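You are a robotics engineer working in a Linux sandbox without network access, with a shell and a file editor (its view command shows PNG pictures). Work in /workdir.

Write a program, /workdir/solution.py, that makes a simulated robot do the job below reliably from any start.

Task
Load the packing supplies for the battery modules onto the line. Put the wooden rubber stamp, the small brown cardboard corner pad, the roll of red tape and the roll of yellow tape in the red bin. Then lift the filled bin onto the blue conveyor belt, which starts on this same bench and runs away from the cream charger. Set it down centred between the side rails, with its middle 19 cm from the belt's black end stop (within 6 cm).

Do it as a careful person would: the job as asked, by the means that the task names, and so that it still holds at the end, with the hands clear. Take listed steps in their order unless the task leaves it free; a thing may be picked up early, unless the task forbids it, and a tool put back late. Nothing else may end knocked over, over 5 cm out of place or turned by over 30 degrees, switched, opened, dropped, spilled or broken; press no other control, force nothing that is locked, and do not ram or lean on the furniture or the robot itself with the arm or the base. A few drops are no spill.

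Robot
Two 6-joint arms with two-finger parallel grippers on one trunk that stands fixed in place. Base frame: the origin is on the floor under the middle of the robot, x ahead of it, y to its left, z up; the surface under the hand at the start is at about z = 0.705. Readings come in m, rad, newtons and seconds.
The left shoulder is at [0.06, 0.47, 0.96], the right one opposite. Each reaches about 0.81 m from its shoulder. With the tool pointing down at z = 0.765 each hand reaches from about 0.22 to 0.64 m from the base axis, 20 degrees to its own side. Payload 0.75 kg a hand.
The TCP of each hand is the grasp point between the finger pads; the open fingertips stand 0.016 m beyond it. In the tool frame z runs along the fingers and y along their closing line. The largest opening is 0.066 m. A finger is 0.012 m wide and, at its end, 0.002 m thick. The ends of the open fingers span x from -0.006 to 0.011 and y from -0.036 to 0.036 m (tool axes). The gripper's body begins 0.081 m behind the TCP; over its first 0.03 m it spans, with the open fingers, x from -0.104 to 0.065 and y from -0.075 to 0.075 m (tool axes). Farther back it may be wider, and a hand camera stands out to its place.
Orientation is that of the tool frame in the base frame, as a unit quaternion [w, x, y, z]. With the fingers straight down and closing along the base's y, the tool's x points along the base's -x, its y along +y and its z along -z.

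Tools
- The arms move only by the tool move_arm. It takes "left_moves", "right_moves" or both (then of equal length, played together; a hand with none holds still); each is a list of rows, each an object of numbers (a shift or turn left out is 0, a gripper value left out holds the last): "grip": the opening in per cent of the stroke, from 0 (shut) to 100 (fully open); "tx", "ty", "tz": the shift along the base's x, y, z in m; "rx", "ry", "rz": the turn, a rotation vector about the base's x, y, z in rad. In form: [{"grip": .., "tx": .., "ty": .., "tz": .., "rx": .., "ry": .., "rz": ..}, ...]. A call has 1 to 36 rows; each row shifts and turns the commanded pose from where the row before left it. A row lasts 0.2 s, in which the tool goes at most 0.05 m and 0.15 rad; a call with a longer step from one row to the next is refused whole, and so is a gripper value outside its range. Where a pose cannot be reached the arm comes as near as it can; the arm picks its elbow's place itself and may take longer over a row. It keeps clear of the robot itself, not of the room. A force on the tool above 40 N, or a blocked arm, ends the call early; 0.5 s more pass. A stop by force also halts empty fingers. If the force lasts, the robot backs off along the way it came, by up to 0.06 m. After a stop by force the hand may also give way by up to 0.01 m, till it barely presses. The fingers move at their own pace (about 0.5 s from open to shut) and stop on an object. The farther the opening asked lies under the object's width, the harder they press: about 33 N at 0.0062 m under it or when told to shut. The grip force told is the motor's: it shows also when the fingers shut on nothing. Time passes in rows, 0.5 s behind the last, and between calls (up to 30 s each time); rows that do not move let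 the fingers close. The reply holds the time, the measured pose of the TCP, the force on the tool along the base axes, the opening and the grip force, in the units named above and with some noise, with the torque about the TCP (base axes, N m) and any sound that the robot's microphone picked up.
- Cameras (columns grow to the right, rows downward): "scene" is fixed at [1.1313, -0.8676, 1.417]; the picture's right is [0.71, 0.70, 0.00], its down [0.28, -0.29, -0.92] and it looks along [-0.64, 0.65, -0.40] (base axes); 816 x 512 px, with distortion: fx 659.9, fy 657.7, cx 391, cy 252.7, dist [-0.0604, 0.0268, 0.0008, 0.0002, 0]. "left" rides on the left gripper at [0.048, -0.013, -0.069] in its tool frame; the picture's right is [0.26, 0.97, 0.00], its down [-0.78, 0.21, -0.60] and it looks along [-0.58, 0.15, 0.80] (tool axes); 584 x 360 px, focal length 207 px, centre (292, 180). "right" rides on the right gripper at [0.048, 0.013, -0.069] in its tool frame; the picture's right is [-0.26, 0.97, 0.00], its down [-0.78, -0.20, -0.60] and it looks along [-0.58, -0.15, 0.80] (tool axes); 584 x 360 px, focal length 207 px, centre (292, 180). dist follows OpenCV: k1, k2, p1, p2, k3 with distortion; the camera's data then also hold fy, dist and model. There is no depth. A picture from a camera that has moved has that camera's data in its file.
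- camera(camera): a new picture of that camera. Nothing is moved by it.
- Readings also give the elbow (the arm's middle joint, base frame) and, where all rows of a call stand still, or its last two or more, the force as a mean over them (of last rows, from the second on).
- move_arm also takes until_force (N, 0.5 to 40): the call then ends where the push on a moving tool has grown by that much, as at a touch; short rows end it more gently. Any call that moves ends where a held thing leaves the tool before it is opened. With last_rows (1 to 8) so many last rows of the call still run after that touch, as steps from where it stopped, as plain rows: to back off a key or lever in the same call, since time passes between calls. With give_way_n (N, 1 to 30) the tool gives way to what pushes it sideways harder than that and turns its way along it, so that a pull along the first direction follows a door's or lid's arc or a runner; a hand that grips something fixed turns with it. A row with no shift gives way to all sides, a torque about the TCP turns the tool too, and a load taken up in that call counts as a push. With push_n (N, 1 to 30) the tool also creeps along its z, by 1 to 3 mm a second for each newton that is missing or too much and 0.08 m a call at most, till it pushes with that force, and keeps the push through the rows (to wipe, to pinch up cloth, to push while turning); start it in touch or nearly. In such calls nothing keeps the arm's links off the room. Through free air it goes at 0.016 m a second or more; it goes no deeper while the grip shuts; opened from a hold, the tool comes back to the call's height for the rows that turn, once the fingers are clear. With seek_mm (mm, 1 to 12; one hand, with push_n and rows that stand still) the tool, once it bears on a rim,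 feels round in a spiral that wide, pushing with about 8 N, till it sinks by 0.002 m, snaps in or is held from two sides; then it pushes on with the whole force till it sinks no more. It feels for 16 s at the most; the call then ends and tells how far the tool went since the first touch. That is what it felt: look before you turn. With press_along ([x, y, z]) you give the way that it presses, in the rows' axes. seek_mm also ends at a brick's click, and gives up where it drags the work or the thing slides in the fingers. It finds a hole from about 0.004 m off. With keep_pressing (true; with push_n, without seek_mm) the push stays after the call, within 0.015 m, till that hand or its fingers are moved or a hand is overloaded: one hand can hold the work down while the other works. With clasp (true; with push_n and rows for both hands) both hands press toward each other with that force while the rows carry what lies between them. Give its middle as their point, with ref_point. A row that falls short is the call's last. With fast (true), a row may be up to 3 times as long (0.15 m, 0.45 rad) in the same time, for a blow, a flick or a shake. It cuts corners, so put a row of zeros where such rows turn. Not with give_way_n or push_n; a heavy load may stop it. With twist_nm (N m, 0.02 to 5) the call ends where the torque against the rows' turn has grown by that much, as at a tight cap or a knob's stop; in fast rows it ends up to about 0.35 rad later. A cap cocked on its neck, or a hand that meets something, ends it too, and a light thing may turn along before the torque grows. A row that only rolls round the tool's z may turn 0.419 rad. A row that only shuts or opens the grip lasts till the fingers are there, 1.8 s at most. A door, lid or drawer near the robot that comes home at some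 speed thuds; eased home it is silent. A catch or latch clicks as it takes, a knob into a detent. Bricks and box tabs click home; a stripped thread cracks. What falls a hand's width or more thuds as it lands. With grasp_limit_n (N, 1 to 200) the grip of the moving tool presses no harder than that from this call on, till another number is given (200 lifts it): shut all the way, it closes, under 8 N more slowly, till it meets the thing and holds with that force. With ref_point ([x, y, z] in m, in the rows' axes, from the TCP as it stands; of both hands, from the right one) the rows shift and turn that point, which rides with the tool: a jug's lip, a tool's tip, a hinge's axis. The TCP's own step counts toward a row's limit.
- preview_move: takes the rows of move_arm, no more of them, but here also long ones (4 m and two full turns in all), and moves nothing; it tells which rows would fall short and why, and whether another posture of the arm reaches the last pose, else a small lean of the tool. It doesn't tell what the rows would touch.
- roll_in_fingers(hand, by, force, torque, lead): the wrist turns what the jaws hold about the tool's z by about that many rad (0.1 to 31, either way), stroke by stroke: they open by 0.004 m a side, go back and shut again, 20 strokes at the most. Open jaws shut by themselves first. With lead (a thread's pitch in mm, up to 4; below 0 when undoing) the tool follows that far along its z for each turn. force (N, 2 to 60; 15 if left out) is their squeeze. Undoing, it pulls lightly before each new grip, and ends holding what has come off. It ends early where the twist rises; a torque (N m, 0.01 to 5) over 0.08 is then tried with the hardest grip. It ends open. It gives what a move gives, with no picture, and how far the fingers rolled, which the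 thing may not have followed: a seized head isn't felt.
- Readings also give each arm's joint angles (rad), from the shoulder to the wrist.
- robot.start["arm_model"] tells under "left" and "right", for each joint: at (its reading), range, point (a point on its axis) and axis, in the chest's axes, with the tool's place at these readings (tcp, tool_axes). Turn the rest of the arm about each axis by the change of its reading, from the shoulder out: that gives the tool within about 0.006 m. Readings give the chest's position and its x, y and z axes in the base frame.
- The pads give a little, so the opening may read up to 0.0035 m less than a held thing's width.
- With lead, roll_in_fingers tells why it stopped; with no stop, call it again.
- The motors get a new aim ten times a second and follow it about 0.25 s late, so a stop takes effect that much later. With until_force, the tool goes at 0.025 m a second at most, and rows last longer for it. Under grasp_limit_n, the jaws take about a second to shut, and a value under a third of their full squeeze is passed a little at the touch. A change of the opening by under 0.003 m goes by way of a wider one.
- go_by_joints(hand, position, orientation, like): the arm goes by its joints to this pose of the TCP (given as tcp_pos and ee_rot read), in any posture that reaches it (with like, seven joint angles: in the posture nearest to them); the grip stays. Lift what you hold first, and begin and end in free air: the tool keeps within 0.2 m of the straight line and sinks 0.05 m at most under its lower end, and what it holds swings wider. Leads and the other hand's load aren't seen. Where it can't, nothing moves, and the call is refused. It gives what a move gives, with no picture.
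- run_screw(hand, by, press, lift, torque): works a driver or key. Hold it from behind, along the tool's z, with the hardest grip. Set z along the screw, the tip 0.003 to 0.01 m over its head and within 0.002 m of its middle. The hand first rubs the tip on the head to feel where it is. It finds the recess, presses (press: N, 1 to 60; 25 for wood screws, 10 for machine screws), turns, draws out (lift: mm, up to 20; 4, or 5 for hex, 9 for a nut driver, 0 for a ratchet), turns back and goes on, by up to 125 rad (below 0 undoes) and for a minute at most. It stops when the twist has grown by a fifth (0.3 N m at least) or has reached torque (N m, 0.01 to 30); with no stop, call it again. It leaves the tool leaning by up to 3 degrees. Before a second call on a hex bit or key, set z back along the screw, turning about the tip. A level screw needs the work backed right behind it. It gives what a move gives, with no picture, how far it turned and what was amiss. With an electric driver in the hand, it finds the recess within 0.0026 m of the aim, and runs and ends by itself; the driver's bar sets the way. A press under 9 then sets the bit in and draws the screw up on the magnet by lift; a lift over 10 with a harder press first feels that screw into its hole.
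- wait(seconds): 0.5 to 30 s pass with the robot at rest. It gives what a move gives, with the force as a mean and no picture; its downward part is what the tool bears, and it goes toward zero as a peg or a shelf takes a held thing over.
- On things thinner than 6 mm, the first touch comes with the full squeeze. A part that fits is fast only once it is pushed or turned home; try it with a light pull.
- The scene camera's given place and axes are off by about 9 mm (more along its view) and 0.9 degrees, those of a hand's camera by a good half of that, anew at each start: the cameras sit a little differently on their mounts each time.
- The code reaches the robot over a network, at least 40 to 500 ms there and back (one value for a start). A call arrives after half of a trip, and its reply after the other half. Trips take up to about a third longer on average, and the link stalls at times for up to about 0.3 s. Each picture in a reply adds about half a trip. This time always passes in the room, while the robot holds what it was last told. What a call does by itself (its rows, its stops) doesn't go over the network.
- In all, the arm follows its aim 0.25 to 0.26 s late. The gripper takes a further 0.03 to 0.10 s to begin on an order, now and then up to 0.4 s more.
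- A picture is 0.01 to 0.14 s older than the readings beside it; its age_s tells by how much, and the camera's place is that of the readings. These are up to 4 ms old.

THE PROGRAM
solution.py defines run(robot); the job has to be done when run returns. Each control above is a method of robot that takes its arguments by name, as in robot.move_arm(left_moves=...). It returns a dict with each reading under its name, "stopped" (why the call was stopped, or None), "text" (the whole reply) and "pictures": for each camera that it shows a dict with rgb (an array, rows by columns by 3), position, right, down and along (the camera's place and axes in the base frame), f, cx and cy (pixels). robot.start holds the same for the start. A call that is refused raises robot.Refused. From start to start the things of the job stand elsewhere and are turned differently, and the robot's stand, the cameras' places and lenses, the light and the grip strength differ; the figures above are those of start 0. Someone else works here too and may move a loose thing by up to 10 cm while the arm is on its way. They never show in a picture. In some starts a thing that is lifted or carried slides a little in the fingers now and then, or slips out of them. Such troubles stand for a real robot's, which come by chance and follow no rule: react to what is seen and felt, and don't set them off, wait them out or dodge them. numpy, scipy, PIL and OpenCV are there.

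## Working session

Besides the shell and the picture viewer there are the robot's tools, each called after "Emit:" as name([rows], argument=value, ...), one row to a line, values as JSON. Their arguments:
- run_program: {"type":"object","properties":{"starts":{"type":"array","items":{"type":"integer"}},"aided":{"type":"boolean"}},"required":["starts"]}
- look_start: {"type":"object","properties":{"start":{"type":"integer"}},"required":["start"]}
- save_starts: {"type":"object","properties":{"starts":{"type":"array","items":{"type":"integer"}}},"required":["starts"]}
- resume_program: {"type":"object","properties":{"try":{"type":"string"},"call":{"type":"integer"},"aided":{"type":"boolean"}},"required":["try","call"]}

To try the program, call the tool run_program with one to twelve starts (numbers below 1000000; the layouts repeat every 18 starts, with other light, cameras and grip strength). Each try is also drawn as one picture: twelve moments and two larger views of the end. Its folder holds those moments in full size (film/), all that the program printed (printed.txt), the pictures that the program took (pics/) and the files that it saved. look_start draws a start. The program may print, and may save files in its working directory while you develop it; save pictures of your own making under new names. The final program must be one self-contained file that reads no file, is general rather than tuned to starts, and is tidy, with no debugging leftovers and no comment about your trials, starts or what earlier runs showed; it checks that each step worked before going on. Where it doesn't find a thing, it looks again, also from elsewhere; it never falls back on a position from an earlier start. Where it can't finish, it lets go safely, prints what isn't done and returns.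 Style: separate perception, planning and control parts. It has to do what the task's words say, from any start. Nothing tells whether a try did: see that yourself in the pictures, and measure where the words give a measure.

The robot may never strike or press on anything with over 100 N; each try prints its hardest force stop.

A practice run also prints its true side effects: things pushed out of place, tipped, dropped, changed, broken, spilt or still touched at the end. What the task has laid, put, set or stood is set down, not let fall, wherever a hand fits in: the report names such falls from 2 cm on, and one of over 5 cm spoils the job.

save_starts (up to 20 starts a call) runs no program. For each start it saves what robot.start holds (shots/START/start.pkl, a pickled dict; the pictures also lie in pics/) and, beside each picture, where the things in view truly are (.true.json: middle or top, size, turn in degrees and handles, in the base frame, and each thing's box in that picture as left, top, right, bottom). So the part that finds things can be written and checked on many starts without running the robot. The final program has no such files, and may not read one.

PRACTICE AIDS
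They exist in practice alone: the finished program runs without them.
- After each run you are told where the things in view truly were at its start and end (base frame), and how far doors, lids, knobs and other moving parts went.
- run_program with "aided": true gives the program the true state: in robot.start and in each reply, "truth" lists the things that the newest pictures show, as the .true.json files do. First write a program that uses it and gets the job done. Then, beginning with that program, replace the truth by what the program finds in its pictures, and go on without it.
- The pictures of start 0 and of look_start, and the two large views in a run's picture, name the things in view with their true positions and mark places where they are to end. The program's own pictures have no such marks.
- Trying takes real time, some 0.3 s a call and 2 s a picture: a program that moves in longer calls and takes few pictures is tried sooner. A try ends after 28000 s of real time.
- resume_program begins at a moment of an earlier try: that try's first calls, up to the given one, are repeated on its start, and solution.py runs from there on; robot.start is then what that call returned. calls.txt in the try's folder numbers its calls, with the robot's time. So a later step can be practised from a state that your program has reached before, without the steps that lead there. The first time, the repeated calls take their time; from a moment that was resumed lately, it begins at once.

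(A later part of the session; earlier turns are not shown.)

```bash
cd /workdir/dev/parts; cat e_control.py f_job.py
```

```text
# ======================================================================================
# Control
# ======================================================================================

class Setback(Exception):
    """A step did not work. The job goes on from what is seen and felt then."""


class Driver:
    """Brings the grippers to true poses against the joints' friction, and feeds readings and pictures to the world."""
    ROW_KEYS = "rx", "ry", "rz", "tx", "ty", "tz"
    SLIDING_PUSH = 3.0

    def __init__(self, robot, world):
        self.robot, self.world, self.reading = robot, world, robot.start
        self.senses = {hand: np.ones(6) for hand in world.hands.values()}
        self.halted = set()

    def picture(self, name):
        return self.robot.camera(camera=name)["pictures"][name]

    def look(self, hand, focus=None):
        self.world.digest(self.picture(hand.side), hand, focus)

    def overlook(self, focus=None):
        self.world.digest(self.picture("scene"), self.world.scene, focus)

    def measure_carried_bin(self, hand):
        self.world.digest_carried_bin(self.picture("scene"), hand)

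    def measure_stray_bin(self, hand):
        self.world.digest_stray_bin([(self.picture("scene"), self.world.scene), (self.picture(hand.side), hand)])

    def play(self, hand, rows, **options):
        for i in range(0, len(rows), 36):
            try:
                self.reading = self.robot.move_arm(**{hand.side + "_moves": rows[i:i + 36]}, **options)
            except self.robot.Refused as refusal:
                raise Setback(f"a move was refused ({refusal})") from refusal
            self.world.read(self.reading)
            if self.reading["stopped"]:
                self.halted.add(hand)
                raise Setback(f"the {hand.side} arm was {self.reading['stopped']}")

    def grip(self, hand, opening):
        self.play(hand, [{"grip": min(100.0, 100 * opening / FULL_OPENING)}])

    def follow(self, hand, way, **options):
        """Run through the true tool poses, leading each joint by its lag. After a stop the command has no lead."""
        senses, rows = self.senses[hand], []
        angles = farthest = hand.angles + hand.error
        aim = hand.chain.forward(hand.angles)[0] if hand in self.halted else self._aim(hand, angles, hand.tool)
        self.halted.discard(hand)
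        for goal in way:
            angles = hand.chain.inverse(goal, angles)
            senses[(angles - farthest) * senses < -0.0008] *= -1
            farthest = np.where((angles - farthest) * senses > 0, angles, farthest)
            last, aim = aim, self._aim(hand, angles, goal)
            twist = twist_between(last, aim)
            count = 1 + int(max(norm(twist[:3]) / 0.14, norm(twist[3:]) / 0.04))
            rows += [dict(zip(self.ROW_KEYS, (twist / count).tolist()))] * count
        self.play(hand, rows, **options)

    def _aim(self, hand, angles, tool):
        """The command under which the joints, coming the way they last went, rest at these true angles."""
        lever = norm((origin(tool) - hand.chain.shoulder)[:2])
        sag = np.array([0, 0.04 * lever, 0.009, 0, 0, 0])
        friction = 0.9 * np.array([0.003, 0.04 * lever, 0.009, 0.003, 0.005, 0.005])
        return hand.chain.forward(angles - hand.error - sag + friction * self.senses[hand])[0]

    def travel(self, hand, goal):
        way = way_over(self.world, hand, goal)
        self.follow(hand, way)
        if mismatch(hand.tool, way[-1]) > 0.04:
            raise Setback(f"the {hand.side} hand did not get where it was sent")

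    def approach(self, hand, goal, tolerance=np.inf):
        """Go slowly and straight to the goal, then correct what is left till it is within the tolerance."""
        goal = within_reach(hand, goal[None])[0]
        self.follow(hand, straight_way(hand, goal, 0.008))
        for _ in range(5):
            if mismatch(hand.tool, goal) > tolerance:
                self.follow(hand, [goal])

    def descend(self, hand, goal):
        """Come down to a pose at or near touch, without pushing on against anything that is in the way."""
        self.approach(hand, goal)
        if 0.002 < mismatch(hand.tool, goal) < 0.008:
            self.follow(hand, [goal])

    def drag(self, hand, shift):
        """Bear down lightly on what lies under the fingertips, and take it along."""
        way = straight_way(hand, pose(shift) @ hand.tool, 0.008)
        self.follow(hand, [hand.tool] * 4 + list(way), push_n=self.SLIDING_PUSH, press_along=[0, 0, -1])

    def rise(self, hand, height):
        self.follow(hand, straight_way(hand, raised(hand.tool, height), 0.01))


# ======================================================================================
# The job
# ======================================================================================

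# Tool settings from which each hand's camera overlooks its side of the bench.
LOOKOUTS = {"left": [(0.36, 0.16, 1.05, -20 * DEG, 0, 0), (0.5, 0.38, 1.03, -90 * DEG, 0, 0),
                     (0.38, 0.44, 1.03, 0, 0, 0)],
            "right": [(0.33, -0.2, 1.03, 0, 0, 0), (0.42, -0.2, 1.0, 90 * DEG, 0, 0),
                      (0.42, -0.36, 0.98, 90 * DEG, 0, 0), (0.34, -0.42, 0.98, 0, 0, 0)]}
# Tool settings at which an idle hand is out of the way.
PARKED = {"left": (0.38, 0.44, 1.03, 0, 0, 0), "right": (0.23, -0.51, 1.0, -60 * DEG, 0, 0)}
MOST_STEPS, MOST_SETBACKS = 90, 20
HIGH_LOOK, LOW_LOOK = 0.09, 0.035


class Unfinished(Exception):
    """The job cannot be finished."""


class Job:
    """Takes one step at a time, each chosen from the present state of the world."""

    def __init__(self, robot):
        self.start = robot.start
        self.world = World(robot.start)
        self.driver = Driver(robot, self.world)
        self.surveyed = False

    def do(self):
        setbacks, troubled = 0, False
        for _ in range(MOST_STEPS):
            try:
                if troubled:
                    self.recover()
                troubled = False
                if self.step():
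                    return
            except Setback as setback:
                print(f"Setback: {setback}.")
                setbacks, troubled = setbacks + 1, True
                if setbacks > MOST_SETBACKS:
                    raise Unfinished("too many steps did not work") from setback
        raise Unfinished("it took too many steps")

    def step(self):
        """Do the next thing that is to be done; tell whether the whole job is."""
        world = self.world
        busy = [hand for hand in world.hands.values() if hand.held]
        lost = [thing for thing in world.things if thing.missing]
        if not self.surveyed:
            self.survey()
        elif busy and busy[0].held is world.bin:
            self.carry_bin(busy[0])
        elif busy:
            self.put_down(busy[0])
        elif lost:
            self.search(lost[0])
        elif not bin_is_at_goal(world):
            self.take(world.bin, lambda: plan_bin_grip(world))
        elif not world.bin_is_full:
            self.fetch()
        else:
            return self.confirm()
        return False

    def recover(self):
        """After a setback, write off what has left a hand and lift the empty hands clear."""
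        for hand in self.world.hands.values():
            if hand.held and not hand.feels_load:
                fallen = self.world.riding_on(hand.held)
                for thing in fallen:
                    thing.missing = True
                self.release(hand)
                if self.world.bin in fallen:
                    self.driver.measure_stray_bin(hand)
            elif not hand.held and origin(hand.tool)[2] < 0.9:
                self.driver.rise(hand, 0.05)

    def give_up(self, reason):
        """Set down what is held, take the hands away and tell what is left to do."""
        world = self.world
        for _ in range(3):
            with suppress(Setback):
                self.recover()
                for hand in world.hands.values():
                    if hand.held:
                        self.put_back(hand)
                self.clear_way_for(None)
                break
        undone = [f"the {item.name} is not in the bin"
                  for item in world.supplies if item.missing or not world.is_in_bin(item)]
        undone.append("the filled bin is not in its place on the conveyor")
        print(f"Not finished, as {reason}: {', '.join(undone)}.")

    # ---- Looking

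    def survey(self):
        world, driver = self.world, self.driver
        shots = []
        for side, hand in world.hands.items():
            pictures = [self.start["pictures"][side]]
            shots.append((self.start, pictures[0], hand))
            for lookout in LOOKOUTS[side]:
                driver.travel(hand, tool_pose(lookout))
                pictures.append(driver.picture(side))
                shots.append((driver.reading, pictures[-1], hand))
            hand.calibrate(pictures)
        self.clear_way_for(None)
        world.digest_survey(shots, (driver.reading, driver.picture("scene"), world.scene))
        self.surveyed = True

    def search(self, thing):
        """Look from one place after another. What went out of sight in the bin and is nowhere else is still in it."""
        world, driver = self.world, self.driver
        driver.overlook(thing)
        for hand, tool in viewpoints(world, thing):
            self.clear_way_for(hand)
            driver.travel(hand, tool)
            driver.grip(hand, FULL_OPENING)
            driver.look(hand, thing)
            if thing is world.bin and thing.frame is not None:
                driver.measure_stray_bin(hand)
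            if not thing.missing:
                return
        if not world.is_in_bin(thing):
            raise Unfinished(f"the {thing.name} was not found")
        print(f"The {thing.name} cannot be made out in the bin, but it is nowhere else.")
        thing.missing = False

    def inspect(self, hand, thing):
        self.driver.look(hand, thing)
        if not thing.seen:
            thing.refute()
            raise Setback(f"the {thing.name} is not where it was")

    def confirm(self):
        """With the hands clear, look whether the job holds."""
        world, driver = self.world, self.driver
        self.clear_way_for(None)
        driver.look(world.hands["left"], world.bin)
        driver.overlook(world.bin)
        return world.bin_is_full and bin_is_at_goal(world) and not any(thing.missing for thing in world.things)

    # ---- Taking

    def clear_way_for(self, hand):
        for other in self.world.hands.values():
            parked = tool_pose(PARKED[other.side])
            if other is not hand and mismatch(other.tool, parked) > 0.04:
                self.driver.travel(other, parked)

    def fetch(self):
        """Go for the first supply that can be had. The pad is slid into the open if the fingers do not fit round it."""
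        waiting = [item for item in self.world.supplies if not self.world.is_in_bin(item)]
        for item in waiting:
            transfer = Transfer(self.world, item)
            cost = transfer.pick().cost
            if item.shape is PAD and transfer.slide().cost < (np.inf if item.wedged else cost):
                return self.slide(item, transfer.slide)
            if np.isfinite(cost):
                return self.take(item, transfer.pick)
        for item in waiting:
            item.missing = True
        raise Setback("no hand can get at what is left, as it seems to lie")

    def drawn_out(self, thing, grip, gap=0.0):
        """The grip, moved along the thing's upright till the fingers are the gap out of it."""
        return thing.frame @ raised(grip, gap + BIN_GRIP_DEPTH * (thing is self.world.bin))

    def reach(self, thing, choose, opening):
        """Bring a hand close over the thing as choose() advises, which is asked anew after each look from above."""
        driver, shape, looked = self.driver, thing.shape, None
        for _ in range(5):
            plan = choose()
            if not np.isfinite(plan.cost):
                raise Setback(f"no hand can get at the {thing.name}")
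            hand = plan.hand
            above = over_grip(hand, self.drawn_out(thing, plan.grip), HIGH_LOOK)
            if hand is looked and mismatch(hand.tool, above) < 0.025:
                break
            self.clear_way_for(hand)
            driver.travel(hand, above)
            driver.grip(hand, opening)
            self.inspect(hand, thing)
            looked = hand
            if thing.shape is not shape:
                raise Setback(f"the {thing.name} lies in another way")
        else:
            raise Setback(f"the {thing.name} does not stay in one place")
        driver.approach(hand, raised(self.drawn_out(thing, plan.grip), LOW_LOOK), 0.004)
        planned = thing.frame
        self.inspect(hand, thing)
        if mismatch(planned, thing.frame) > 0.015:
            raise Setback(f"the {thing.name} has moved")
        return plan

    def take(self, thing, choose):
        driver = self.driver
        hand, grip, *_ = self.reach(thing, choose, thing.shape.handle.opening)
        thing.wedged = True
        poised = self.drawn_out(thing, grip, 0.022)
        driver.approach(hand, poised, 0.0015)
        if mismatch(hand.tool, poised) > 0.006:
            raise Setback(f"the hand did not get into line with the {thing.name}")
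        driver.descend(hand, thing.frame @ grip)
        if mismatch(hand.tool, thing.frame @ grip) > 0.009:
            raise Setback(f"the hand did not get down to the {thing.name}")
        thing.wedged = False
        driver.grip(hand, 0)
        self.world.take(hand, thing)
        self.check_hold(hand)
        thing.refuted.clear()
        driver.rise(hand, 0.02)
        self.check_hold(hand)

    def slide(self, item, choose):
        hand, press, _, shift = self.reach(item, choose, 0.0)
        self.driver.approach(hand, raised(item.frame @ press, 0.005), 0.003)
        item.wedged = False
        self.driver.drag(hand, shift)
        self.world.move(item, pose(shift) @ item.frame)
        self.driver.rise(hand, HIGH_LOOK)
        self.inspect(hand, item)

    def check_hold(self, hand):
        if not hand.feels_load:
            raise Setback(f"the {hand.held.name} is not in the hand")

    # ---- Setting down

    def put_down(self, hand):
        world, driver, item = self.world, self.driver, hand.held
        transfer = Transfer(world, item)
        for attempt in range(5):
            rest, cost = transfer.place(hand)
            if not np.isfinite(cost):
                self.put_back(hand)
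                raise Setback(f"there is no place to put the {item.name}")
            in_bin = footprint_distance(np.vstack(world.bin.pieces()), origin(rest)) < 0
            height = BIN_HEIGHT + TRAVEL_GAP if in_bin else 0.05
            above = within_reach(hand, raised(rest @ inv(hand.hold), height)[None])[0]
            if attempt and mismatch(hand.tool, above) < 0.02 and not world.bin.missing:
                break
            driver.travel(hand, above)
            self.check_hold(hand)
            driver.overlook(world.bin)
            driver.look(hand)
        else:
            self.put_back(hand)
            raise Setback(f"the place for the {item.name} does not stay put")
        self.set_down(hand, rest)
        self.inspect(hand, item)

    def carry_bin(self, hand):
        """Carry the bin low and level, measuring again and again how it hangs in the hand."""
        world, driver = self.world, self.driver
        driver.measure_carried_bin(hand)
        _, way, cost = plan_carry(world, hand, inv(hand.hold)[None], 0)
        if not np.isfinite(cost):
            self.put_back(hand)
            raise Setback("there is no way for the bin as it is held")
        aloft = way[:np.flatnonzero(norm(origin(way - way[-1])[:, :2], axis=1) < 1e-6)[0] + 1]
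        if slope(world.bin.frame) > 8 * DEG:
            driver.approach(hand, way[0] @ inv(hand.hold))
        for stretch in np.array_split(aloft, 1 + len(aloft) // 12):
            driver.follow(hand, stretch @ inv(hand.hold))
            self.check_hold(hand)
            driver.measure_carried_bin(hand)
        driver.look(hand)
        driver.approach(hand, raised(way[-1], 0.02) @ inv(hand.hold), 0.004)
        driver.measure_carried_bin(hand)
        self.set_down(hand, min(bin_goals(world), key=lambda goal: mismatch(goal, way[-1])))
        driver.overlook(world.bin)
        driver.look(hand, world.bin)

    def put_back(self, hand):
        self.driver.travel(hand, raised(hand.taken_from, 0.03) @ inv(hand.hold))
        self.set_down(hand, hand.taken_from)

    def set_down(self, hand, rest):
        """Lower the held thing till it stands, and let go. A stop just short of the place means that it stands."""
        goal = rest @ inv(hand.hold)
        try:
            self.driver.approach(hand, raised(goal, 0.015), 0.003)
            self.driver.descend(hand, raised(goal, -0.002))
        except Setback:
            if mismatch(hand.tool, goal) > 0.02:
                raise
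        self.check_hold(hand)
        self.release(hand)

    def release(self, hand):
        self.driver.grip(hand, hand.held.shape.handle.opening)
        self.world.let_go(hand)
        self.driver.rise(hand, HIGH_LOOK)


def run(robot):
    job = Job(robot)
    try:
        job.do()
    except Unfinished as reason:
        job.give_up(reason)
```

```bash
cd /workdir/dev/parts; cat a_geometry.py b_models.py
```

```text
"""Load the packing supplies into the red bin, then set the bin on the conveyor.

The file has six parts: geometry, models, perception, planning, control and the job itself.
Poses are 4 x 4 matrices in the base frame, twists are a rotation vector followed by a shift,
lengths are in metres and angles in radians.
"""
from collections import namedtuple
from contextlib import suppress
from functools import lru_cache

import cv2
import numpy as np
from numpy.linalg import inv, norm
from scipy.ndimage import map_coordinates
from scipy.spatial import ConvexHull
from scipy.spatial.transform import Rotation

# ======================================================================================
# Geometry
# ======================================================================================

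X, Y, Z = np.eye(3)
DEG = np.pi / 180


def unit(v):
    return v / np.maximum(norm(v, axis=-1, keepdims=True), 1e-12)


def dot(a, b):
    return (a * b).sum(-1)


def squares(*values):
    return sum(value ** 2 for value in values)


def wrap(angle):
    return (angle + np.pi) % (2 * np.pi) - np.pi


def combinations(*values):
    """Every combination of the given values, one to a row."""
    return np.stack(np.meshgrid(*values, indexing="ij"), -1).reshape(-1, len(values)).astype(float)


def steps(radius, step):
    """Evenly spaced values from -radius to radius, zero among them."""
    count = int(radius / step + 1e-6)
    return np.arange(-count, count + 1) * step


def pose(shift=(0, 0, 0), turn=(0, 0, 0)):
    """Poses from positions and rotation vectors."""
    shift, turn = np.broadcast_arrays(np.asarray(shift, float), np.asarray(turn, float))
    out = np.tile(np.eye(4), shift.shape[:-1] + (1, 1))
    out[..., :3, :3] = Rotation.from_rotvec(turn.reshape(-1, 3).copy()).as_matrix().reshape(turn.shape + (3,))
    out[..., :3, 3] = shift
    return out


def pose_from_axes(position, axes):
    return pose(position, Rotation.from_matrix(np.transpose(axes)).as_rotvec())


def level_pose(position, yaw):
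    return pose(position, np.multiply.outer(yaw, Z))


def origin(frame):
    return frame[..., :3, 3]


def heading(frame):
    return np.arctan2(frame[..., 1, 0], frame[..., 0, 0])


def slope(frame):
    return np.arccos(np.clip(frame[..., 2, 2], -1, 1))


def transform(frame, points):
    return points @ frame[..., :3, :3].swapaxes(-1, -2) + frame[..., None, :3, 3]


def raised(frame, height):
    return pose(np.multiply.outer(height, Z)) @ frame


def turned_about(point, turn):
    return pose(point, turn) @ pose(-np.asarray(point))


def nudged(frame, twist):
    return pose(twist[3:]) @ turned_about(origin(frame), twist[:3]) @ frame


def twist_between(a, b):
    return np.r_[Rotation.from_matrix(b[:3, :3] @ a[:3, :3].T).as_rotvec(), origin(b) - origin(a)]


def mismatch(a, b, lever=0.06):
    """How far apart two poses are; a turn counts as the way that it makes at the lever's end."""
    return norm(twist_between(a, b) * np.repeat((lever, 1), 3))


def circle(radius, z, count=32, centre=(0, 0)):
    angle = np.arange(count) * 2 * np.pi / count
    return np.c_[centre[0] + radius * np.cos(angle), centre[1] + radius * np.sin(angle), np.full(count, z)]


def lathe(profile, count=32, centre=(0, 0)):
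    return np.vstack([circle(radius, z, count, centre) for radius, z in profile])


def rectangle(xs, ys, z):
    return np.array([(xs[0], ys[0], z), (xs[1], ys[0], z), (xs[1], ys[1], z), (xs[0], ys[1], z)], float)


box = combinations


def along(a, b, step):
    """Points spread over the line from a to b."""
    count = max(1, round(norm(b - a) / step))
    return a + np.outer((np.arange(count) + 0.5) / count, b - a)


def footprint_distance(corners, xy):
    """How far the points xy lie outside the outline of the corners, seen from above."""
    lines = ConvexHull(corners[:, :2]).equations
    return (xy[..., :2] @ lines[:, :2].T + lines[:, 2]).max(-1)


# ======================================================================================
# Models of the things and of the robot
# ======================================================================================

BENCH_Z = 0.705
# Limits of x and y within which things are sought. The belt runs off to the robot's left, away from the charger.
WORK_AREA = (0.2, 0.85), (-0.62, 0.68)
LEFT_PART, RIGHT_PART = ((0.3, 0.85), (0.1, 0.68)), ((0.3, 0.85), (-0.62, -0.1))
FULL_OPENING = 0.066
FINGER_REACH = 0.016
PAD_MIDDLE_X = 0.0033
WRIST_LENGTH, ARM_LENGTH = 0.2, 0.606
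ROBOT_BASE = box((-0.2, 0.165), (-0.7, 0.7), (0, 0.83))
FINGERS_DOWN = np.diag([-1.0, 1.0, -1.0, 1.0])

Mark = namedtuple("Mark", "start end face outward cue")
Mark.__doc__ = "A straight colour edge on a face; its cue falls in the outward direction."

Handle = namedtuple("Handle", "opening widths points yaws depth max_lean slack", defaults=((), (0,), 0, 0, 0))
Handle.__doc__ = """How a thing is gripped: the opening to come with, the range of widths that tell a hold,
points and tool yaws in the thing's frame, how far behind the fingertips it is held, how far the hand may lean,
and how far it may stand off to one side."""


def border(corners, cue, sign=1):
    """Marks round a level polygon; the cue is high inside it, or outside for a negative sign."""
    return [Mark(a, b, Z, sign * np.cross(b - a, Z), cue) for a, b in zip(corners, np.roll(corners, -1, 0))]


class Shape:
    """Convex pieces with the edges that a camera can find on them. The origin lies under the middle.

    The pieces of `body` show against their background by `cue`; those of `bulk` only hide and obstruct.
    `probes` are points that show a cue at any yaw that the thing may have.
    `symmetry` counts the yaws at which it looks alike.
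    `proof` is the share of the outline that a picture must show for the shape to count as found.
    """

    def __init__(self, body=(), bulk=(), cue=None, marks=(), step=0.005, probes=None, symmetry=1, handle=None,
                 proof=0.55):
        self.pieces = [*body, *bulk]
        self.cue, self.probes, self.symmetry, self.handle, self.proof = cue, probes, symmetry, handle, proof
        hulls = [ConvexHull(piece) for piece in self.pieces]
        self.planes = [np.unique(hull.equations.round(7), axis=0) for hull in hulls]
        self.body_count = len(body)
        # Each row of creases and marks holds a point, the tangent there and two more directions.
        self.creases = np.reshape([row for hull in hulls[:len(body)] for row in self._creases(hull, step)], (-1, 4, 3))
        dots = [(point, mark) for mark in marks for point in along(np.array(mark.start), np.array(mark.end), step)]
        self.marks = np.reshape([(point, unit(np.subtract(mark.end, mark.start)), mark.face, mark.outward)
                                 for point, mark in dots], (-1, 4, 3))
        self.mark_cues = np.array([mark.cue for _, mark in dots], str)
        self.radius = norm(np.vstack([self.creases[:, 0], self.marks[:, 0], X * 0])[:, :2], axis=1).max()
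        self.height = max((piece[:, 2].max() for piece in self.pieces), default=0.0)
        self.is_flat = self.height < 0.025
        points = np.vstack([np.empty((0, 3)), *body, self.creases[:, 0]])
        self.skin = points[np.unique(np.floor(points / 0.012), axis=0, return_index=True)[1]]

    @staticmethod
    def _creases(hull, step):
        normals = hull.equations[:, :3]
        for face, (triangle, neighbours) in enumerate(zip(hull.simplices, hull.neighbors)):
            for corner, other in enumerate(neighbours):
                if other > face and normals[face] @ normals[other] < 0.9999:
                    a, b = hull.points[np.delete(triangle, corner)]
                    yield from ((point, unit(b - a), normals[face], normals[other]) for point in along(a, b, step))


PALLET_HALF, PALLET_HEIGHT = 0.2, 0.066
PALLET_BOARDS = (-0.2, -0.0767), (-0.0617, 0.0617), (0.0767, 0.2)


def board_edges():
    """The long sides of the outer boards are as bright as their tops, so those edges count from above or behind."""
    for xs in PALLET_BOARDS:
        for mark in border(rectangle(xs, (-PALLET_HALF, PALLET_HALF), PALLET_HEIGHT), "board"):
            outermost = abs(mark.start[0] + mark.end[0]) == 2 * PALLET_HALF
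            yield mark._replace(face=0.3 * Z - unit(mark.outward)) if outermost else mark


PALLET = Shape(
    bulk=[box((-PALLET_HALF, PALLET_HALF), (-PALLET_HALF, PALLET_HALF), (0, PALLET_HEIGHT))],
    marks=board_edges(), step=0.012, proof=0.35,
    probes={"pine": box((-0.18, -0.1, 0, 0.1, 0.18), (-0.18, -0.09, 0, 0.09, 0.18), [PALLET_HEIGHT])})

# The conveyor's origin lies under the place where the middle of the bin is to stand.
# Seen along the belt, the inner face of the low rail looks blue too, so the rail's top is the edge there.
BELT_HEIGHT, END_STOP_Y, RAIL_X = 0.055, -0.19, 0.118
CONVEYOR = Shape(
    bulk=[box((-0.155, 0.155), (-0.2, 0.6), (0, BELT_HEIGHT)),
          box((-RAIL_X, RAIL_X), (END_STOP_Y - 0.02, END_STOP_Y), (0.07, 0.08)),
          box((-RAIL_X - 0.005, -RAIL_X), (-0.215, 0.6), (0, 0.118)),
          box((RAIL_X, RAIL_X + 0.005), (-0.215, 0.6), (0, 0.075)),
          box((-0.165, -RAIL_X), (-0.145, -0.105), (0, 0.16)),
          box((RAIL_X, 0.14), (-0.14, -0.11), (0, 0.16))],
    marks=[Mark((-0.11, -0.17, BELT_HEIGHT), (-0.11, 0.25, BELT_HEIGHT), X, -X, "blue"),
           Mark((-RAIL_X, -0.17, 0.118), (-RAIL_X, 0.25, 0.118), -X, -X, "blue"),
           Mark((0.11, -0.17, BELT_HEIGHT), (0.11, 0.25, BELT_HEIGHT), 0.3 * Y - X, X, "blue"),
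           Mark((RAIL_X, -0.17, 0.075), (RAIL_X, 0.25, 0.075), X - 0.3 * Y, X, "blue"),
           Mark((-0.1, -0.193, BELT_HEIGHT), (0.1, -0.193, BELT_HEIGHT), Y, -Y, "blue"),
           Mark((-0.1, END_STOP_Y, 0.08), (0.1, END_STOP_Y, 0.08), -Y, -Y, "blue")],
    cue="blue", step=0.008, proof=0.42,
    probes={"blue": box((-0.05, 0, 0.05), (-0.13, -0.08, 0), [BELT_HEIGHT]),
            "dark": box(steps(0.08, 0.02), [-0.2], [0.08])})

# The bench ends this far along x from the charger's middle.
BENCH_EDGE_X = -0.29
CHARGER = Shape(
    body=[lathe([(0.053, 0.05), (0.053, 0.068)], centre=(-0.052, y)) for y in (-0.08, 0.08)], cue="dark", step=0.01,
    bulk=[box((-0.125, 0.12), (-0.17, 0.17), (0, 0.05)), box((-0.09, 0.09), (0.17, 0.176), (0, 0.045)),
          lathe([(0.019, 0.05), (0.019, 0.079)], 12, (0.055, 0.105))],
    marks=border(rectangle((0.04, 0.09), (-0.152, 0.03), 0.051), "dark"),
    probes={"dark": circle(0.049, 0.062, 12, (-0.052, 0.08))})

# The bin is low at its front, where it has a label. Its other walls are wider at the top, and its back has a ledge.
BIN_X, BIN_Y, BIN_HEIGHT, BIN_FRONT, BIN_FLOOR = 0.078, 0.133, 0.12, 0.063, 0.004
BIN_WALL_X, BIN_GRIP_DEPTH, BIN_SAG = 0.0795, 0.035, 5 * DEG
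BIN_SIDE = np.vstack([rectangle((BIN_X, 0.083), (-0.137, 0.137), 0),
                      rectangle((BIN_X, 0.085), (-0.137, 0.139), BIN_HEIGHT)])
BIN_BACK = np.vstack([rectangle((-0.083, 0.083), (BIN_Y, 0.137), 0),
                      rectangle((-0.085, 0.085), (BIN_Y, 0.139), BIN_HEIGHT)])
BIN_BACK_PROBES = box(steps(0.05, 0.0125), [0.137], (0.025, 0.035, 0.045, 0.075, 0.085, 0.095, 0.105))
BIN = Shape(
    body=[BIN_SIDE, BIN_SIDE * (-1, 1, 1), BIN_BACK, box((-0.074, 0.074), (0.122, BIN_Y), (0.102, 0.113)),
          box((-0.083, 0.083), (-0.137, -BIN_Y), (0, BIN_FRONT)),
          box((-0.083, 0.083), (-0.137, 0.137), (0, BIN_FLOOR))],
    cue="red", step=0.008, probes={"red": lathe([(0.07, 0.01), (0.04, 0.05)], 8)}, handle=Handle(0.05, (0.0012, 0.012)))

PAD = Shape(
    body=[box((-0.045, 0.045), (-0.025, 0.025), (0, 0.018))], cue="card", step=0.004, symmetry=2,
    probes={"card": lathe([(0.018, 0.018), (0.008, 0.018)], 6)},
    handle=Handle(0.063, (0.042, 0.057), np.outer(steps(0.03, 0.015), X) + 0.012 * Z,
                  depth=0.005, max_lean=8 * DEG, slack=0.003))
PAD_ON_EDGE = Shape(
    body=[box((-0.045, 0.045), (-0.009, 0.009), (0, 0.05))], cue="card", step=0.004, symmetry=2,
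    probes={"card": circle(0.005, 0.04, 6)},
    handle=Handle(0.045, (0.012, 0.024), [0.04 * Z], depth=0.01, max_lean=8 * DEG))

STAMP_PIECES = [box((-0.03, 0.03), (-0.0145, 0.0145), (0.001, 0.017)),
                lathe([(0.007, 0.017), (0.007, 0.04)], 12),
                lathe([(0.008, 0.04), (0.0145, 0.053), (0.0158, 0.062), (0.013, 0.071), (0.006, 0.076)], 16)]
STAMP = Shape(
    body=STAMP_PIECES, cue="wood", step=0.004, symmetry=2, probes={"wood": lathe([(0.008, 0.062), (0.008, 0.016)], 6)},
    handle=Handle(0.056, (0.018, 0.036), [0.062 * Z], np.arange(6) * 30 * DEG, depth=0.018))


def toppled_stamp(turn):
    """The stamp at rest after it has fallen over by the turn. It is gripped by its neck."""
    pieces = [transform(pose(turn=turn), piece - 0.03 * Z) for piece in STAMP_PIECES]
    neck = -np.vstack(pieces)[:, 2].min() * Z
    return Shape(
        body=[piece + neck for piece in pieces], cue="wood", step=0.004, probes={"wood": circle(0.004, neck[2], 6)},
        handle=Handle(0.045, (0.008, 0.034), [neck], [0, np.pi], depth=0.009, max_lean=8 * DEG))


STAMP_FORMS = STAMP, toppled_stamp(120 * DEG * unit(X + Y + Z)), toppled_stamp(108 * DEG * Y)


def tape_shapes(colour):
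    """A roll lying flat, which is pinched by its wall with one finger in the core, and a roll on edge."""
    roll, ring = lathe([(0.031, 0), (0.031, 0.019)]), circle(0.025, 0.019, 12)
    upright = pose((0, 0.0095, 0.031), 90 * DEG * X)
    flat = Shape(
        body=[roll], cue=colour, step=0.006, symmetry=24, probes={colour: ring},
        marks=border(circle(0.019, 0.019), colour, -1),
        handle=Handle(0.036, (0.007, 0.022), np.outer((-0.0245, 0.0245), Y) + 0.011 * Z,
                      depth=0.006, max_lean=16 * DEG))
    on_edge = Shape(
        body=[transform(upright, roll)], cue=colour, step=0.006, symmetry=2, probes={colour: circle(0.004, 0.057, 6)},
        handle=Handle(0.045, (0.012, 0.024), [0.055 * Z], depth=0.01, max_lean=8 * DEG))
    return flat, on_edge


@lru_cache(None)
def gripper_shape(sign, opening):
    """The gripper in its tool frame; sign is 1 for the left hand and -1 for the right one."""
    tip = np.vstack([rectangle((-0.0015, 0.0085), (0, 0.0025), FINGER_REACH),
                     rectangle((-0.022, 0.021), (0.005, 0.026), -0.04)])
    root = np.vstack([rectangle((-0.022, 0.024), (0.004, 0.026), -0.035),
                      rectangle((-0.026, 0.028), (0.002, 0.03), -0.081)])
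    fingers = [(piece + opening / 2 * Y) * (1, side, 1) for piece in (tip, root) for side in (-1, 1)]
    rail = box((-0.018, 0.022), (-0.074, 0.074), (-0.105, -0.081))
    wrist = box((-0.03, 0.03), (-0.03, 0.03), (-WRIST_LENGTH - 0.03, -0.105))
    bracket = np.array([(x, y, z) for x, z in ((-0.058, -0.113), (-0.096, -0.097), (-0.106, -0.12), (-0.068, -0.138))
                        for y in (-0.023, 0.023)])
    camera = box((0.044, 0.065), (-0.003 * sign, -0.023 * sign), (-0.09, -0.068))
    shape = Shape(body=[*fingers, rail, wrist, bracket, camera], step=0.012)
    backs = [along(finger[corner], finger[corner + 4], 0.004) for finger in fingers[:2] for corner in (2, 3)]
    shape.skin = np.vstack([shape.skin, *backs])
    return shape


def fingertip_shape():
    """The edges of the open fingers that the hand's own camera sees against the room."""
    marks = []
    for side in (-1, 1):
        near, far, outer, near_root, outer_root = (np.array([
            (-0.0014, 0, FINGER_REACH), (0.0081, 0, FINGER_REACH), (0.0081, 0.0024, FINGER_REACH),
            (-0.022, 0.0058, -0.04), (0.0145, 0.0158, -0.015)]) + FULL_OPENING / 2 * Y) * (1, side, 1)
        marks += [Mark(near, near_root, -side * Y, -X, "dark"), Mark(outer, outer_root, X, side * Y, "dark"),
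                  Mark(near, far, -side * Y, Z, "dark")]
    return Shape(marks=marks, step=0.002)


class Thing:
    """Something in the room. It may lie in several ways, each with a shape of its own."""

    def __init__(self, name, *forms, frame=None, loose=True, area=WORK_AREA):
        self.name, self.forms, self.shape, self.frame = name, forms, forms[0], frame
        self.loose, self.area = loose, area
        self.missing = frame is None
        self.seen = self.wedged = False
        self.refuted = []

    def forget(self):
        self.frame, self.missing, self.seen = None, True, False

    def refute(self):
        """Note that a close look did not find the thing where it was thought to be."""
        self.missing = True
        self.refuted.append(origin(self.frame))

    def is_ruled_out_at(self, frame):
        return sum(norm(origin(frame) - place) < 0.015 for place in self.refuted) >= 2

    def nudge(self, twist):
        if self.frame is not None:
            self.frame = nudged(self.frame, twist)

    def pieces(self):
        return [transform(self.frame, piece) for piece in self.shape.pieces]

    def depth(self, eye, rays, body_only=False):
        """How far each ray goes from the eye till it meets the thing; pieces round the eye are left out."""
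        eye, rays = (eye - origin(self.frame)) @ self.frame[:3, :3], rays @ self.frame[:3, :3]
        depth = np.full(len(rays), np.inf)
        for planes in self.shape.planes[:self.shape.body_count if body_only else None]:
            height, rate = planes[:, :3] @ eye + planes[:, 3], rays @ planes[:, :3].T
            if height.max() > 0:
                crossing = -height / np.where(abs(rate) < 1e-9, 1e-9, rate)
                enter, leave = np.where(rate < 0, crossing, 0).max(1), np.where(rate >= 0, crossing, np.inf).min(1)
                depth = np.where(enter < leave, np.minimum(depth, enter), depth)
        return depth


class Chain:
    """The kinematics of one arm, by its six moving joints."""
    JOINTS = [0, 1, 3, 4, 5, 6]

    def __init__(self, model, chest):
        self.rest = np.array(model["at"])[self.JOINTS]
        self.axes = unit(np.array(model["axis"])[self.JOINTS])
        self.points = np.array(model["point"])[self.JOINTS] + chest
        self.tool = pose_from_axes(np.add(model["tcp"], chest), model["tool_axes"])
        self.shoulder = self.points[1]

    def forward(self, angles):
        """The tool's pose, its Jacobian and the places of the joints."""
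        frame, axes, points = np.eye(4), [], []
        links = turned_about(self.points, self.axes * (angles - self.rest)[:, None])
        for axis, point, link in zip(self.axes, self.points, links):
            axes.append(frame[:3, :3] @ axis)
            points.append(frame[:3, :3] @ point + origin(frame))
            frame = frame @ link
        tool = frame @ self.tool
        return tool, np.hstack([axes, np.cross(axes, origin(tool) - points)]).T, np.array(points)

    def inverse(self, goal, angles):
        """The joint angles next to the given ones that bring the tool to the goal."""
        for _ in range(30):
            tool, jacobian, _ = self.forward(angles)
            change = np.linalg.solve(jacobian.T @ jacobian + 1e-6 * np.eye(6), jacobian.T @ twist_between(tool, goal))
            angles = angles + change / max(1.0, abs(change).max() / 0.3)
            if abs(change).max() < 1e-3:
                break
        return angles
```

```bash
cd /workdir/dev/parts; sed -n 1,345p c_perception.py
```

```text
# ======================================================================================
# Perception
# ======================================================================================

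def ramp(value, low, high):
    return np.clip((value - low) / (high - low), 0, 1)


def likeness(*differences):
    return 1 - np.minimum(1, np.sqrt(squares(*differences)))


# Cues run from 0 to 1. They are drawn from log(red / green), log(green / blue) and log(green / white).
CUES = {
    "red": lambda r, y, g: ramp(r - 0.5 * np.maximum(y, 0), 0.05, 0.6),
    "yellow": lambda r, y, g: ramp(y - np.maximum(r, 0), 0.05, 0.5),
    "blue": lambda r, y, g: ramp(-y, 0.14, 0.4),
    "card": lambda r, y, g: likeness((r - 0.21) / 0.2, (y - 0.21) / 0.2, np.maximum(0, g + 0.35) / 0.45),
    "wood": lambda r, y, g: likeness((r - 0.27) / 0.27, (y - 0.34) / 0.32),
    "pine": lambda r, y, g: ramp(r + y, 0.04, 0.12) * ramp(-abs(r - y), -0.3, -0.15),
    "board": lambda r, y, g: 0.7 * ramp(g + r, -0.9, 0.1) + 0.3 * likeness((r - 0.08) / 0.11, (y - 0.09) / 0.11),
    "dark": lambda r, y, g: ramp(-g - np.maximum(0, np.maximum(r, -y)), 0.35, 1.35),
}
CUE_INDEX = {cue: index for index, cue in enumerate(CUES)}

Edges = namedtuple("Edges", "points pixels normals gains cues")
Edges.__doc__ = """Outline points, their pixels, their outward normals in the picture, how far a shift of each point
moves its pixel along that normal, and their cues."""


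def subset(edges, index):
    return Edges(*(field[index] for field in edges))


def log_colour(rgb):
    return np.log(cv2.GaussianBlur(rgb.astype(np.float32), (0, 0), 0.8) + 10)


def white_of(pictures):
    """The log colour of the bright neutral surfaces in one camera's pictures."""
    colours = np.vstack([log_colour(picture["rgb"])[::3, ::3].reshape(-1, 3) for picture in pictures])
    colours = colours[colours[:, 1] > np.percentile(colours[:, 1], 90) - 0.5]
    tints, cast = colours - colours[:, 1:2], np.zeros(3)
    for tolerance in (0.2, 0.08, 0.05):
        neutral = abs(tints - cast).max(1) < tolerance
        cast = np.median(tints[neutral], axis=0)
    return cast + np.percentile(colours[neutral, 1], 70)


def stated_frame(picture):
    return pose_from_axes(picture["position"], [picture["right"], picture["down"], picture["along"]])


class View:
    """One picture, seen through the present estimate of its camera's pose."""

    def __init__(self, picture, camera):
        self.camera = camera
        self.size = np.array(picture["rgb"].shape[1::-1])
        self.matrix = np.array([[picture["f"], 0, picture["cx"]],
                                [0, picture.get("fy", picture["f"]), picture["cy"]],
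                                [0, 0, 1.0]])
        self.distortion = np.array(picture.get("dist", np.zeros(5)), float)
        logs = log_colour(picture["rgb"]) - camera.white
        red, green, blue = np.moveaxis(logs, -1, 0)
        self.colour = np.exp([red, green, blue])
        self.cues = np.array([cue(red - green, green - blue, green) for cue in CUES.values()], np.float32)

    @property
    def eye(self):
        return origin(self.camera.frame)

    def project(self, points):
        """Pixels of the points; those behind the camera land far outside the picture."""
        x, y, z = np.moveaxis((points - self.eye) @ self.camera.frame[:3, :3], -1, 0)
        x, y = np.where(z > 0.01, x, 10) / np.maximum(z, 0.01), y / np.maximum(z, 0.01)
        if self.distortion.any():
            k1, k2, p1, p2, k3 = self.distortion
            r2 = np.minimum(x * x + y * y, 1)
            scale = 1 + r2 * (k1 + r2 * (k2 + r2 * k3))
            x, y = (x * scale + 2 * p1 * x * y + p2 * (r2 + 2 * x * x),
                    y * scale + p1 * (r2 + 2 * y * y) + 2 * p2 * x * y)
        return np.stack([x, y], -1) * self.matrix.diagonal()[:2] + self.matrix[:2, 2] - 0.5

    def rays(self, pixels):
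        plane = cv2.undistortPoints((pixels + 0.5).reshape(-1, 1, 2), self.matrix, self.distortion).reshape(-1, 2)
        return unit(np.c_[plane, np.ones(len(plane))]) @ self.camera.frame[:3, :3].T

    def holds(self, pixels, margin=1):
        u, v = pixels[..., 0], pixels[..., 1]
        return (u > margin) & (v > margin) & (u < self.size[0] - 1 - margin) & (v < self.size[1] - 1 - margin)

    def cue_at(self, cues, pixels):
        index = np.clip(pixels + 0.5, 0, self.size - 1).astype(int)
        return self.cues[cues, index[..., 1], index[..., 0]]

    def unhidden(self, points, things):
        rays, distance = unit(points - self.eye), norm(points - self.eye, axis=1)
        return np.all([thing.depth(self.eye, rays) > distance - 0.004 for thing in things] + [distance > 0], axis=0)

    def outline(self, thing, others=(), whole=False):
        """The thing's edges in the picture, and the share that they make of all that face the camera."""
        shape, eye = thing.shape, (self.eye - origin(thing.frame)) @ thing.frame[:3, :3]
        facing = dot((eye - shape.creases[:, 0])[:, None], shape.creases[:, 2:])
        creases = shape.creases[facing[:, 0] * facing[:, 1] < 0]
        shown = dot(eye - shape.marks[:, 0], shape.marks[:, 2]) > 0
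        rows = np.vstack([creases, shape.marks[shown]])
        painted = np.arange(len(rows)) >= len(creases)
        cues = np.array([CUE_INDEX[cue] for cue in [shape.cue] * len(creases) + list(shape.mark_cues[shown])], int)
        across = unit(np.cross(rows[:, 0] - eye, rows[:, 1]))
        across *= np.sign(dot(across, rows[:, 3] + rows[:, 2] * ~painted[:, None]))[:, None]
        points = transform(thing.frame, rows[:, 0])
        tangents, across = rows[:, 1] @ thing.frame[:3, :3].T, across @ thing.frame[:3, :3].T

        rays, aside = unit(points - self.eye), across * 2.5 / self.matrix[0, 0]
        keep = self.unhidden(points, [thing]) & (painted | np.isinf(thing.depth(self.eye, unit(rays + aside), True)))
        total = max(1, keep.sum())
        pixels = self.project(points)
        keep &= whole | self.holds(pixels, 3)
        distance = norm(points - self.eye, axis=1)
        for other in others:
            if other is not thing and keep.any():
                inner, outer = (other.depth(self.eye, unit(rays + side * aside)) for side in (-1.2, 1.2))
                keep &= self.unhidden(points, [other]) & (np.minimum(inner, outer) > distance - 0.015)
                if other.shape.cue == shape.cue:
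                    keep &= painted | np.isinf(outer)

        normals = unit(self.project(points + 1e-4 * tangents) - pixels)[:, ::-1] * (1, -1)
        gains = dot(self.project(points + 1e-4 * across) - pixels, normals)[:, None] / 1e-4
        edges = Edges(points, pixels, normals * np.sign(gains), across * abs(gains), cues)
        return subset(edges, keep), keep.sum() / total

    def contrast(self, edges, moves, slack=0.0):
        """For each move of the edges, how well the cues fall across them, give or take slack metres."""
        if not len(edges.points):
            return np.zeros(len(moves))
        edges = subset(edges, slice(None, None, 1 + len(edges.points) // 120))
        pixels = self.project(transform(moves, edges.points))
        aside = edges.normals * np.clip(slack * norm(edges.gains, axis=1, keepdims=True), 2.0, 12.0)
        fall = self.cue_at(edges.cues, pixels - aside) - self.cue_at(edges.cues, pixels + aside)
        return (np.clip(fall / 0.45, -0.4, 1) * self.holds(pixels, 3)).mean(-1)

    def match(self, edges, reach):
        """How far along its normal each edge point finds its colour edge, and whether it finds one."""
        offsets = np.arange(-reach - 2, reach + 2.01, 0.5)
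        lines = edges.pixels[:, None] + offsets[:, None] * edges.normals[:, None]
        where, inside = [lines[..., 1], lines[..., 0]], self.holds(lines)
        cue = map_coordinates(self.cues, [edges.cues[:, None] + 0 * offsets, *where], order=1, mode="nearest")
        fall = (cue[:, :-6] - cue[:, 6:]) * inside[:, :-6] * inside[:, 6:]
        offsets = offsets[3:-3]
        best = np.argmax(np.minimum(fall, 0.5) * np.exp(-0.5 * (offsets / reach) ** 2) + 0.2 * fall, axis=1)
        found = (fall[np.arange(len(best)), best] > 0.12) & (best > 0) & (best < len(offsets) - 1)
        colour = np.array([map_coordinates(channel, where, order=1, mode="nearest") for channel in self.colour])
        steepness = ((colour[..., 2:-4] - colour[..., 4:-2]) ** 2).sum(0) * (abs(offsets - offsets[best, None]) <= 1.5)
        return dot(steepness, offsets) / np.maximum(steepness.sum(1), 1e-12), found

    def colouring(self, shape, frames, others=()):
        """How well the picture has the shape's colours at each of the poses; hidden probes count a little."""
        scores = []
        for cue, probes in shape.probes.items():
            points = transform(frames, probes)
            pixels = self.project(points)
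            shown = self.holds(pixels) & self.unhidden(points.reshape(-1, 3), others).reshape(points.shape[:-1])
            scores.append(np.where(shown, self.cue_at(CUE_INDEX[cue], pixels), 0.3).mean(-1))
        return np.min(scores, axis=0)

    def flaws(self, points, cue, others):
        """How many of the points are in sight but lack the cue."""
        pixels = self.project(points)
        in_sight = self.holds(pixels, 3) & self.unhidden(points, others)
        return np.sum(in_sight & (self.cue_at(CUE_INDEX[cue], pixels) < 0.4))

    def evidence(self, thing, others):
        """The share of the thing's outline that is in sight, and the share of that which the picture bears out."""
        edges, shown = self.outline(thing, others)
        return (shown, self.match(edges, 3)[1].mean()) if len(edges.points) >= 8 else (0.0, 0.0)


def fit_freely(views, thing, screens):
    """The thing at the pose near its last one, at any tilt, at which its outline best fits all the views."""
    shape, middle = thing.shape, origin(thing.frame) + thing.shape.height / 2 * Z

    def scores(frame, moves, slack, others=()):
        outlines = (view.outline(Thing(thing.name, shape, frame=frame), others, whole=not others) for view in views)
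        return sum(view.contrast(edges, moves, slack) * np.sqrt(shown) for view, (edges, shown) in zip(views, outlines))

    shifts, rough, fine = pose(combinations(steps(0.08, 0.02), steps(0.08, 0.02), steps(0.04, 0.02))), [], []
    for turn in combinations(steps(30 * DEG, 15 * DEG), steps(45 * DEG, 15 * DEG), steps(45 * DEG, 15 * DEG)):
        frame = turned_about(middle, thing.frame[:3, :3] @ turn) @ thing.frame
        frame = raised(frame, BENCH_Z + PALLET_HEIGHT - transform(frame, shape.skin)[:, 2].min())
        score = scores(frame, shifts, 0.02)
        rough.append((score.max(), shifts[score.argmax()] @ frame))
    ways = combinations(*[(0, -1, 1)] * 6)
    for _, frame in sorted(rough, key=lambda option: -option[0])[:12]:
        for cell in np.repeat((0.012, 0.006, 0.003, 0.0015), 3):
            turns = turned_about(origin(frame) + shape.height / 2 * Z, cell / shape.radius * ways[:, :3])
            moves = pose(cell * ways[:, 3:]) @ turns
            score = scores(frame, moves, cell, screens)
            frame = moves[score.argmax()] @ frame
        fine.append((score.max(), frame))
    return Thing(thing.name, shape, frame=max(fine, key=lambda option: option[0])[1])


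class Estimator:
    """An error-state Kalman filter over blocks of six corrections each. A block takes its correction by nudge()."""

    def __init__(self, blocks):
        self.slots = {block: slice(6 * i, 6 * i + 6) for i, block in enumerate(blocks)}
        self.covariance = np.diag(np.concatenate(list(blocks.values())) ** 2)
        self.pending = np.zeros(len(self.covariance))

    def fade(self, block, keep, sigma):
        """Keep a share of what is known about the block, and add new uncertainty."""
        slot = self.slots[block]
        self.covariance[slot] *= keep
        self.covariance[:, slot] *= keep
        self.covariance[slot, slot] += np.diag(np.square(sigma))
        self.pending[slot] *= keep

    def shift(self, change):
        self.pending += change
        for block, slot in self.slots.items():
            block.nudge(change[slot])

    def spread(self, jacobians):
        """A matrix over all blocks from the matrices of some."""
        full = np.zeros((len(next(iter(jacobians.values()))), len(self.pending)))
        for block, jacobian in jacobians.items():
            if block in self.slots:
                full[:, self.slots[block]] = jacobian
        return full

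    def uncertainty(self, camera):
        jacobian = self.spread(camera.jacobians())
        return np.sqrt(np.diag(jacobian @ self.covariance @ jacobian.T))

    def explain(self, camera, twist):
        """Make the likeliest change that moves the camera by the twist."""
        jacobian = self.spread(camera.jacobians())
        self.shift(self.covariance @ jacobian.T @ np.linalg.solve(jacobian @ self.covariance @ jacobian.T, twist))

    def fit(self, view, things, others, reaches, commit=True):
        """Draw the camera and the things onto the picture's edges, searching ever fewer pixels away."""
        prior = information = inv(self.covariance)
        for reach in reaches:
            rows, offsets, weights = [], [], []
            by_camera = self.spread(view.camera.jacobians())
            for thing in things:
                edges = view.outline(thing, others)[0]
                if len(edges.points) >= 8:
                    offset, found = view.match(edges, reach)
                    edges = subset(edges, found)
                    own, camera = (np.hstack([np.cross(edges.points - pivot, edges.gains), edges.gains])
                                   for pivot in (origin(thing.frame), view.eye))
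                    rows.append(self.spread({thing: own}) - camera @ by_camera)
                    offsets.append(offset[found])
                    weights.append(np.full(found.sum(), min(1.0, 30 / len(found))))
            if not rows:
                break
            rows, offsets, weights = np.vstack(rows), np.concatenate(offsets), np.concatenate(weights)
            change = np.zeros(len(self.pending))
            for _ in range(5):
                trust = weights / (1 + ((offsets - rows @ change) / (0.4 * reach)) ** 2) ** 2
                information = rows.T @ (rows * trust[:, None]) + prior
                change = np.linalg.solve(information, rows.T @ (trust * offsets) - prior @ self.pending)
            self.shift(change)
        if commit:
            self.covariance = inv((information + information.T) / 2)
            self.pending[:] = 0


def sigmas(tilt, yaw, across, height):
    """Uncertainties of a twist, from degrees and millimetres."""
    return np.array([tilt * DEG, tilt * DEG, yaw * DEG, across / 1000, across / 1000, height / 1000])


class FixedCamera:
    def __init__(self, frame, white):
        self.frame, self.white = frame, white

    def nudge(self, twist):
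        self.frame = nudged(self.frame, twist)

    def jacobians(self):
        return {self: np.eye(6)}


class JointError:
    """What the true joint angles have more than their readings."""

    def __init__(self):
        self.angles = np.zeros(6)

    def nudge(self, change):
        self.angles = self.angles + change


class Gripper(Thing):
    """A gripper in a camera's way. It follows each correction of its hand's pose, as the hand's own camera does."""

    def __init__(self, hand):
        super().__init__("gripper", gripper_shape(hand.sign, round(hand.opening, 3)))
        self.hand = hand

    def depth(self, eye, rays, body_only=False):
        self.frame = self.hand.tool
        return super().depth(eye, rays, body_only)


class Hand:
    """Where a gripper and its camera truly are, and what the gripper holds."""
    BIAS_SIGMA = np.array([1.2, 1.2, 1.2, 3.5, 3.5, 3.5]) * DEG
    DRIFT_SIGMA = np.array([0.3, 0.35, 0.35, 0.6, 0.6, 0.6]) * DEG

    def __init__(self, side, start):
        self.side, self.sign = side, 1 if side == "left" else -1
        self.chain = Chain(start["arm_model"][side], start["chest position"])
        self.bias, self.drift = JointError(), JointError()
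        self.white = self.held = self.hold = self.taken_from = None
        self._solved = None, None
        self.read(start)
        self.angles_at_look = self.angles
        self.mount = inv(self.tool) @ stated_frame(start["pictures"][side])

    def read(self, reading):
        self.angles = np.array(reading[self.side + "_joint angles"])[Chain.JOINTS]
        self.opening = reading[self.side + "_width"]

    @property
    def error(self):
        return self.bias.angles + self.drift.angles

    @property
    def feels_load(self):
        """Whether the opening is what it should be with the held thing between the fingers."""
        least, most = self.held.shape.handle.widths
        return least < self.opening < most

    def _kinematics(self):
        angles = self.angles + self.error
        if not np.array_equal(angles, self._solved[0]):
            self._solved = angles, self.chain.forward(angles)
        return self._solved[1]

    @property
```

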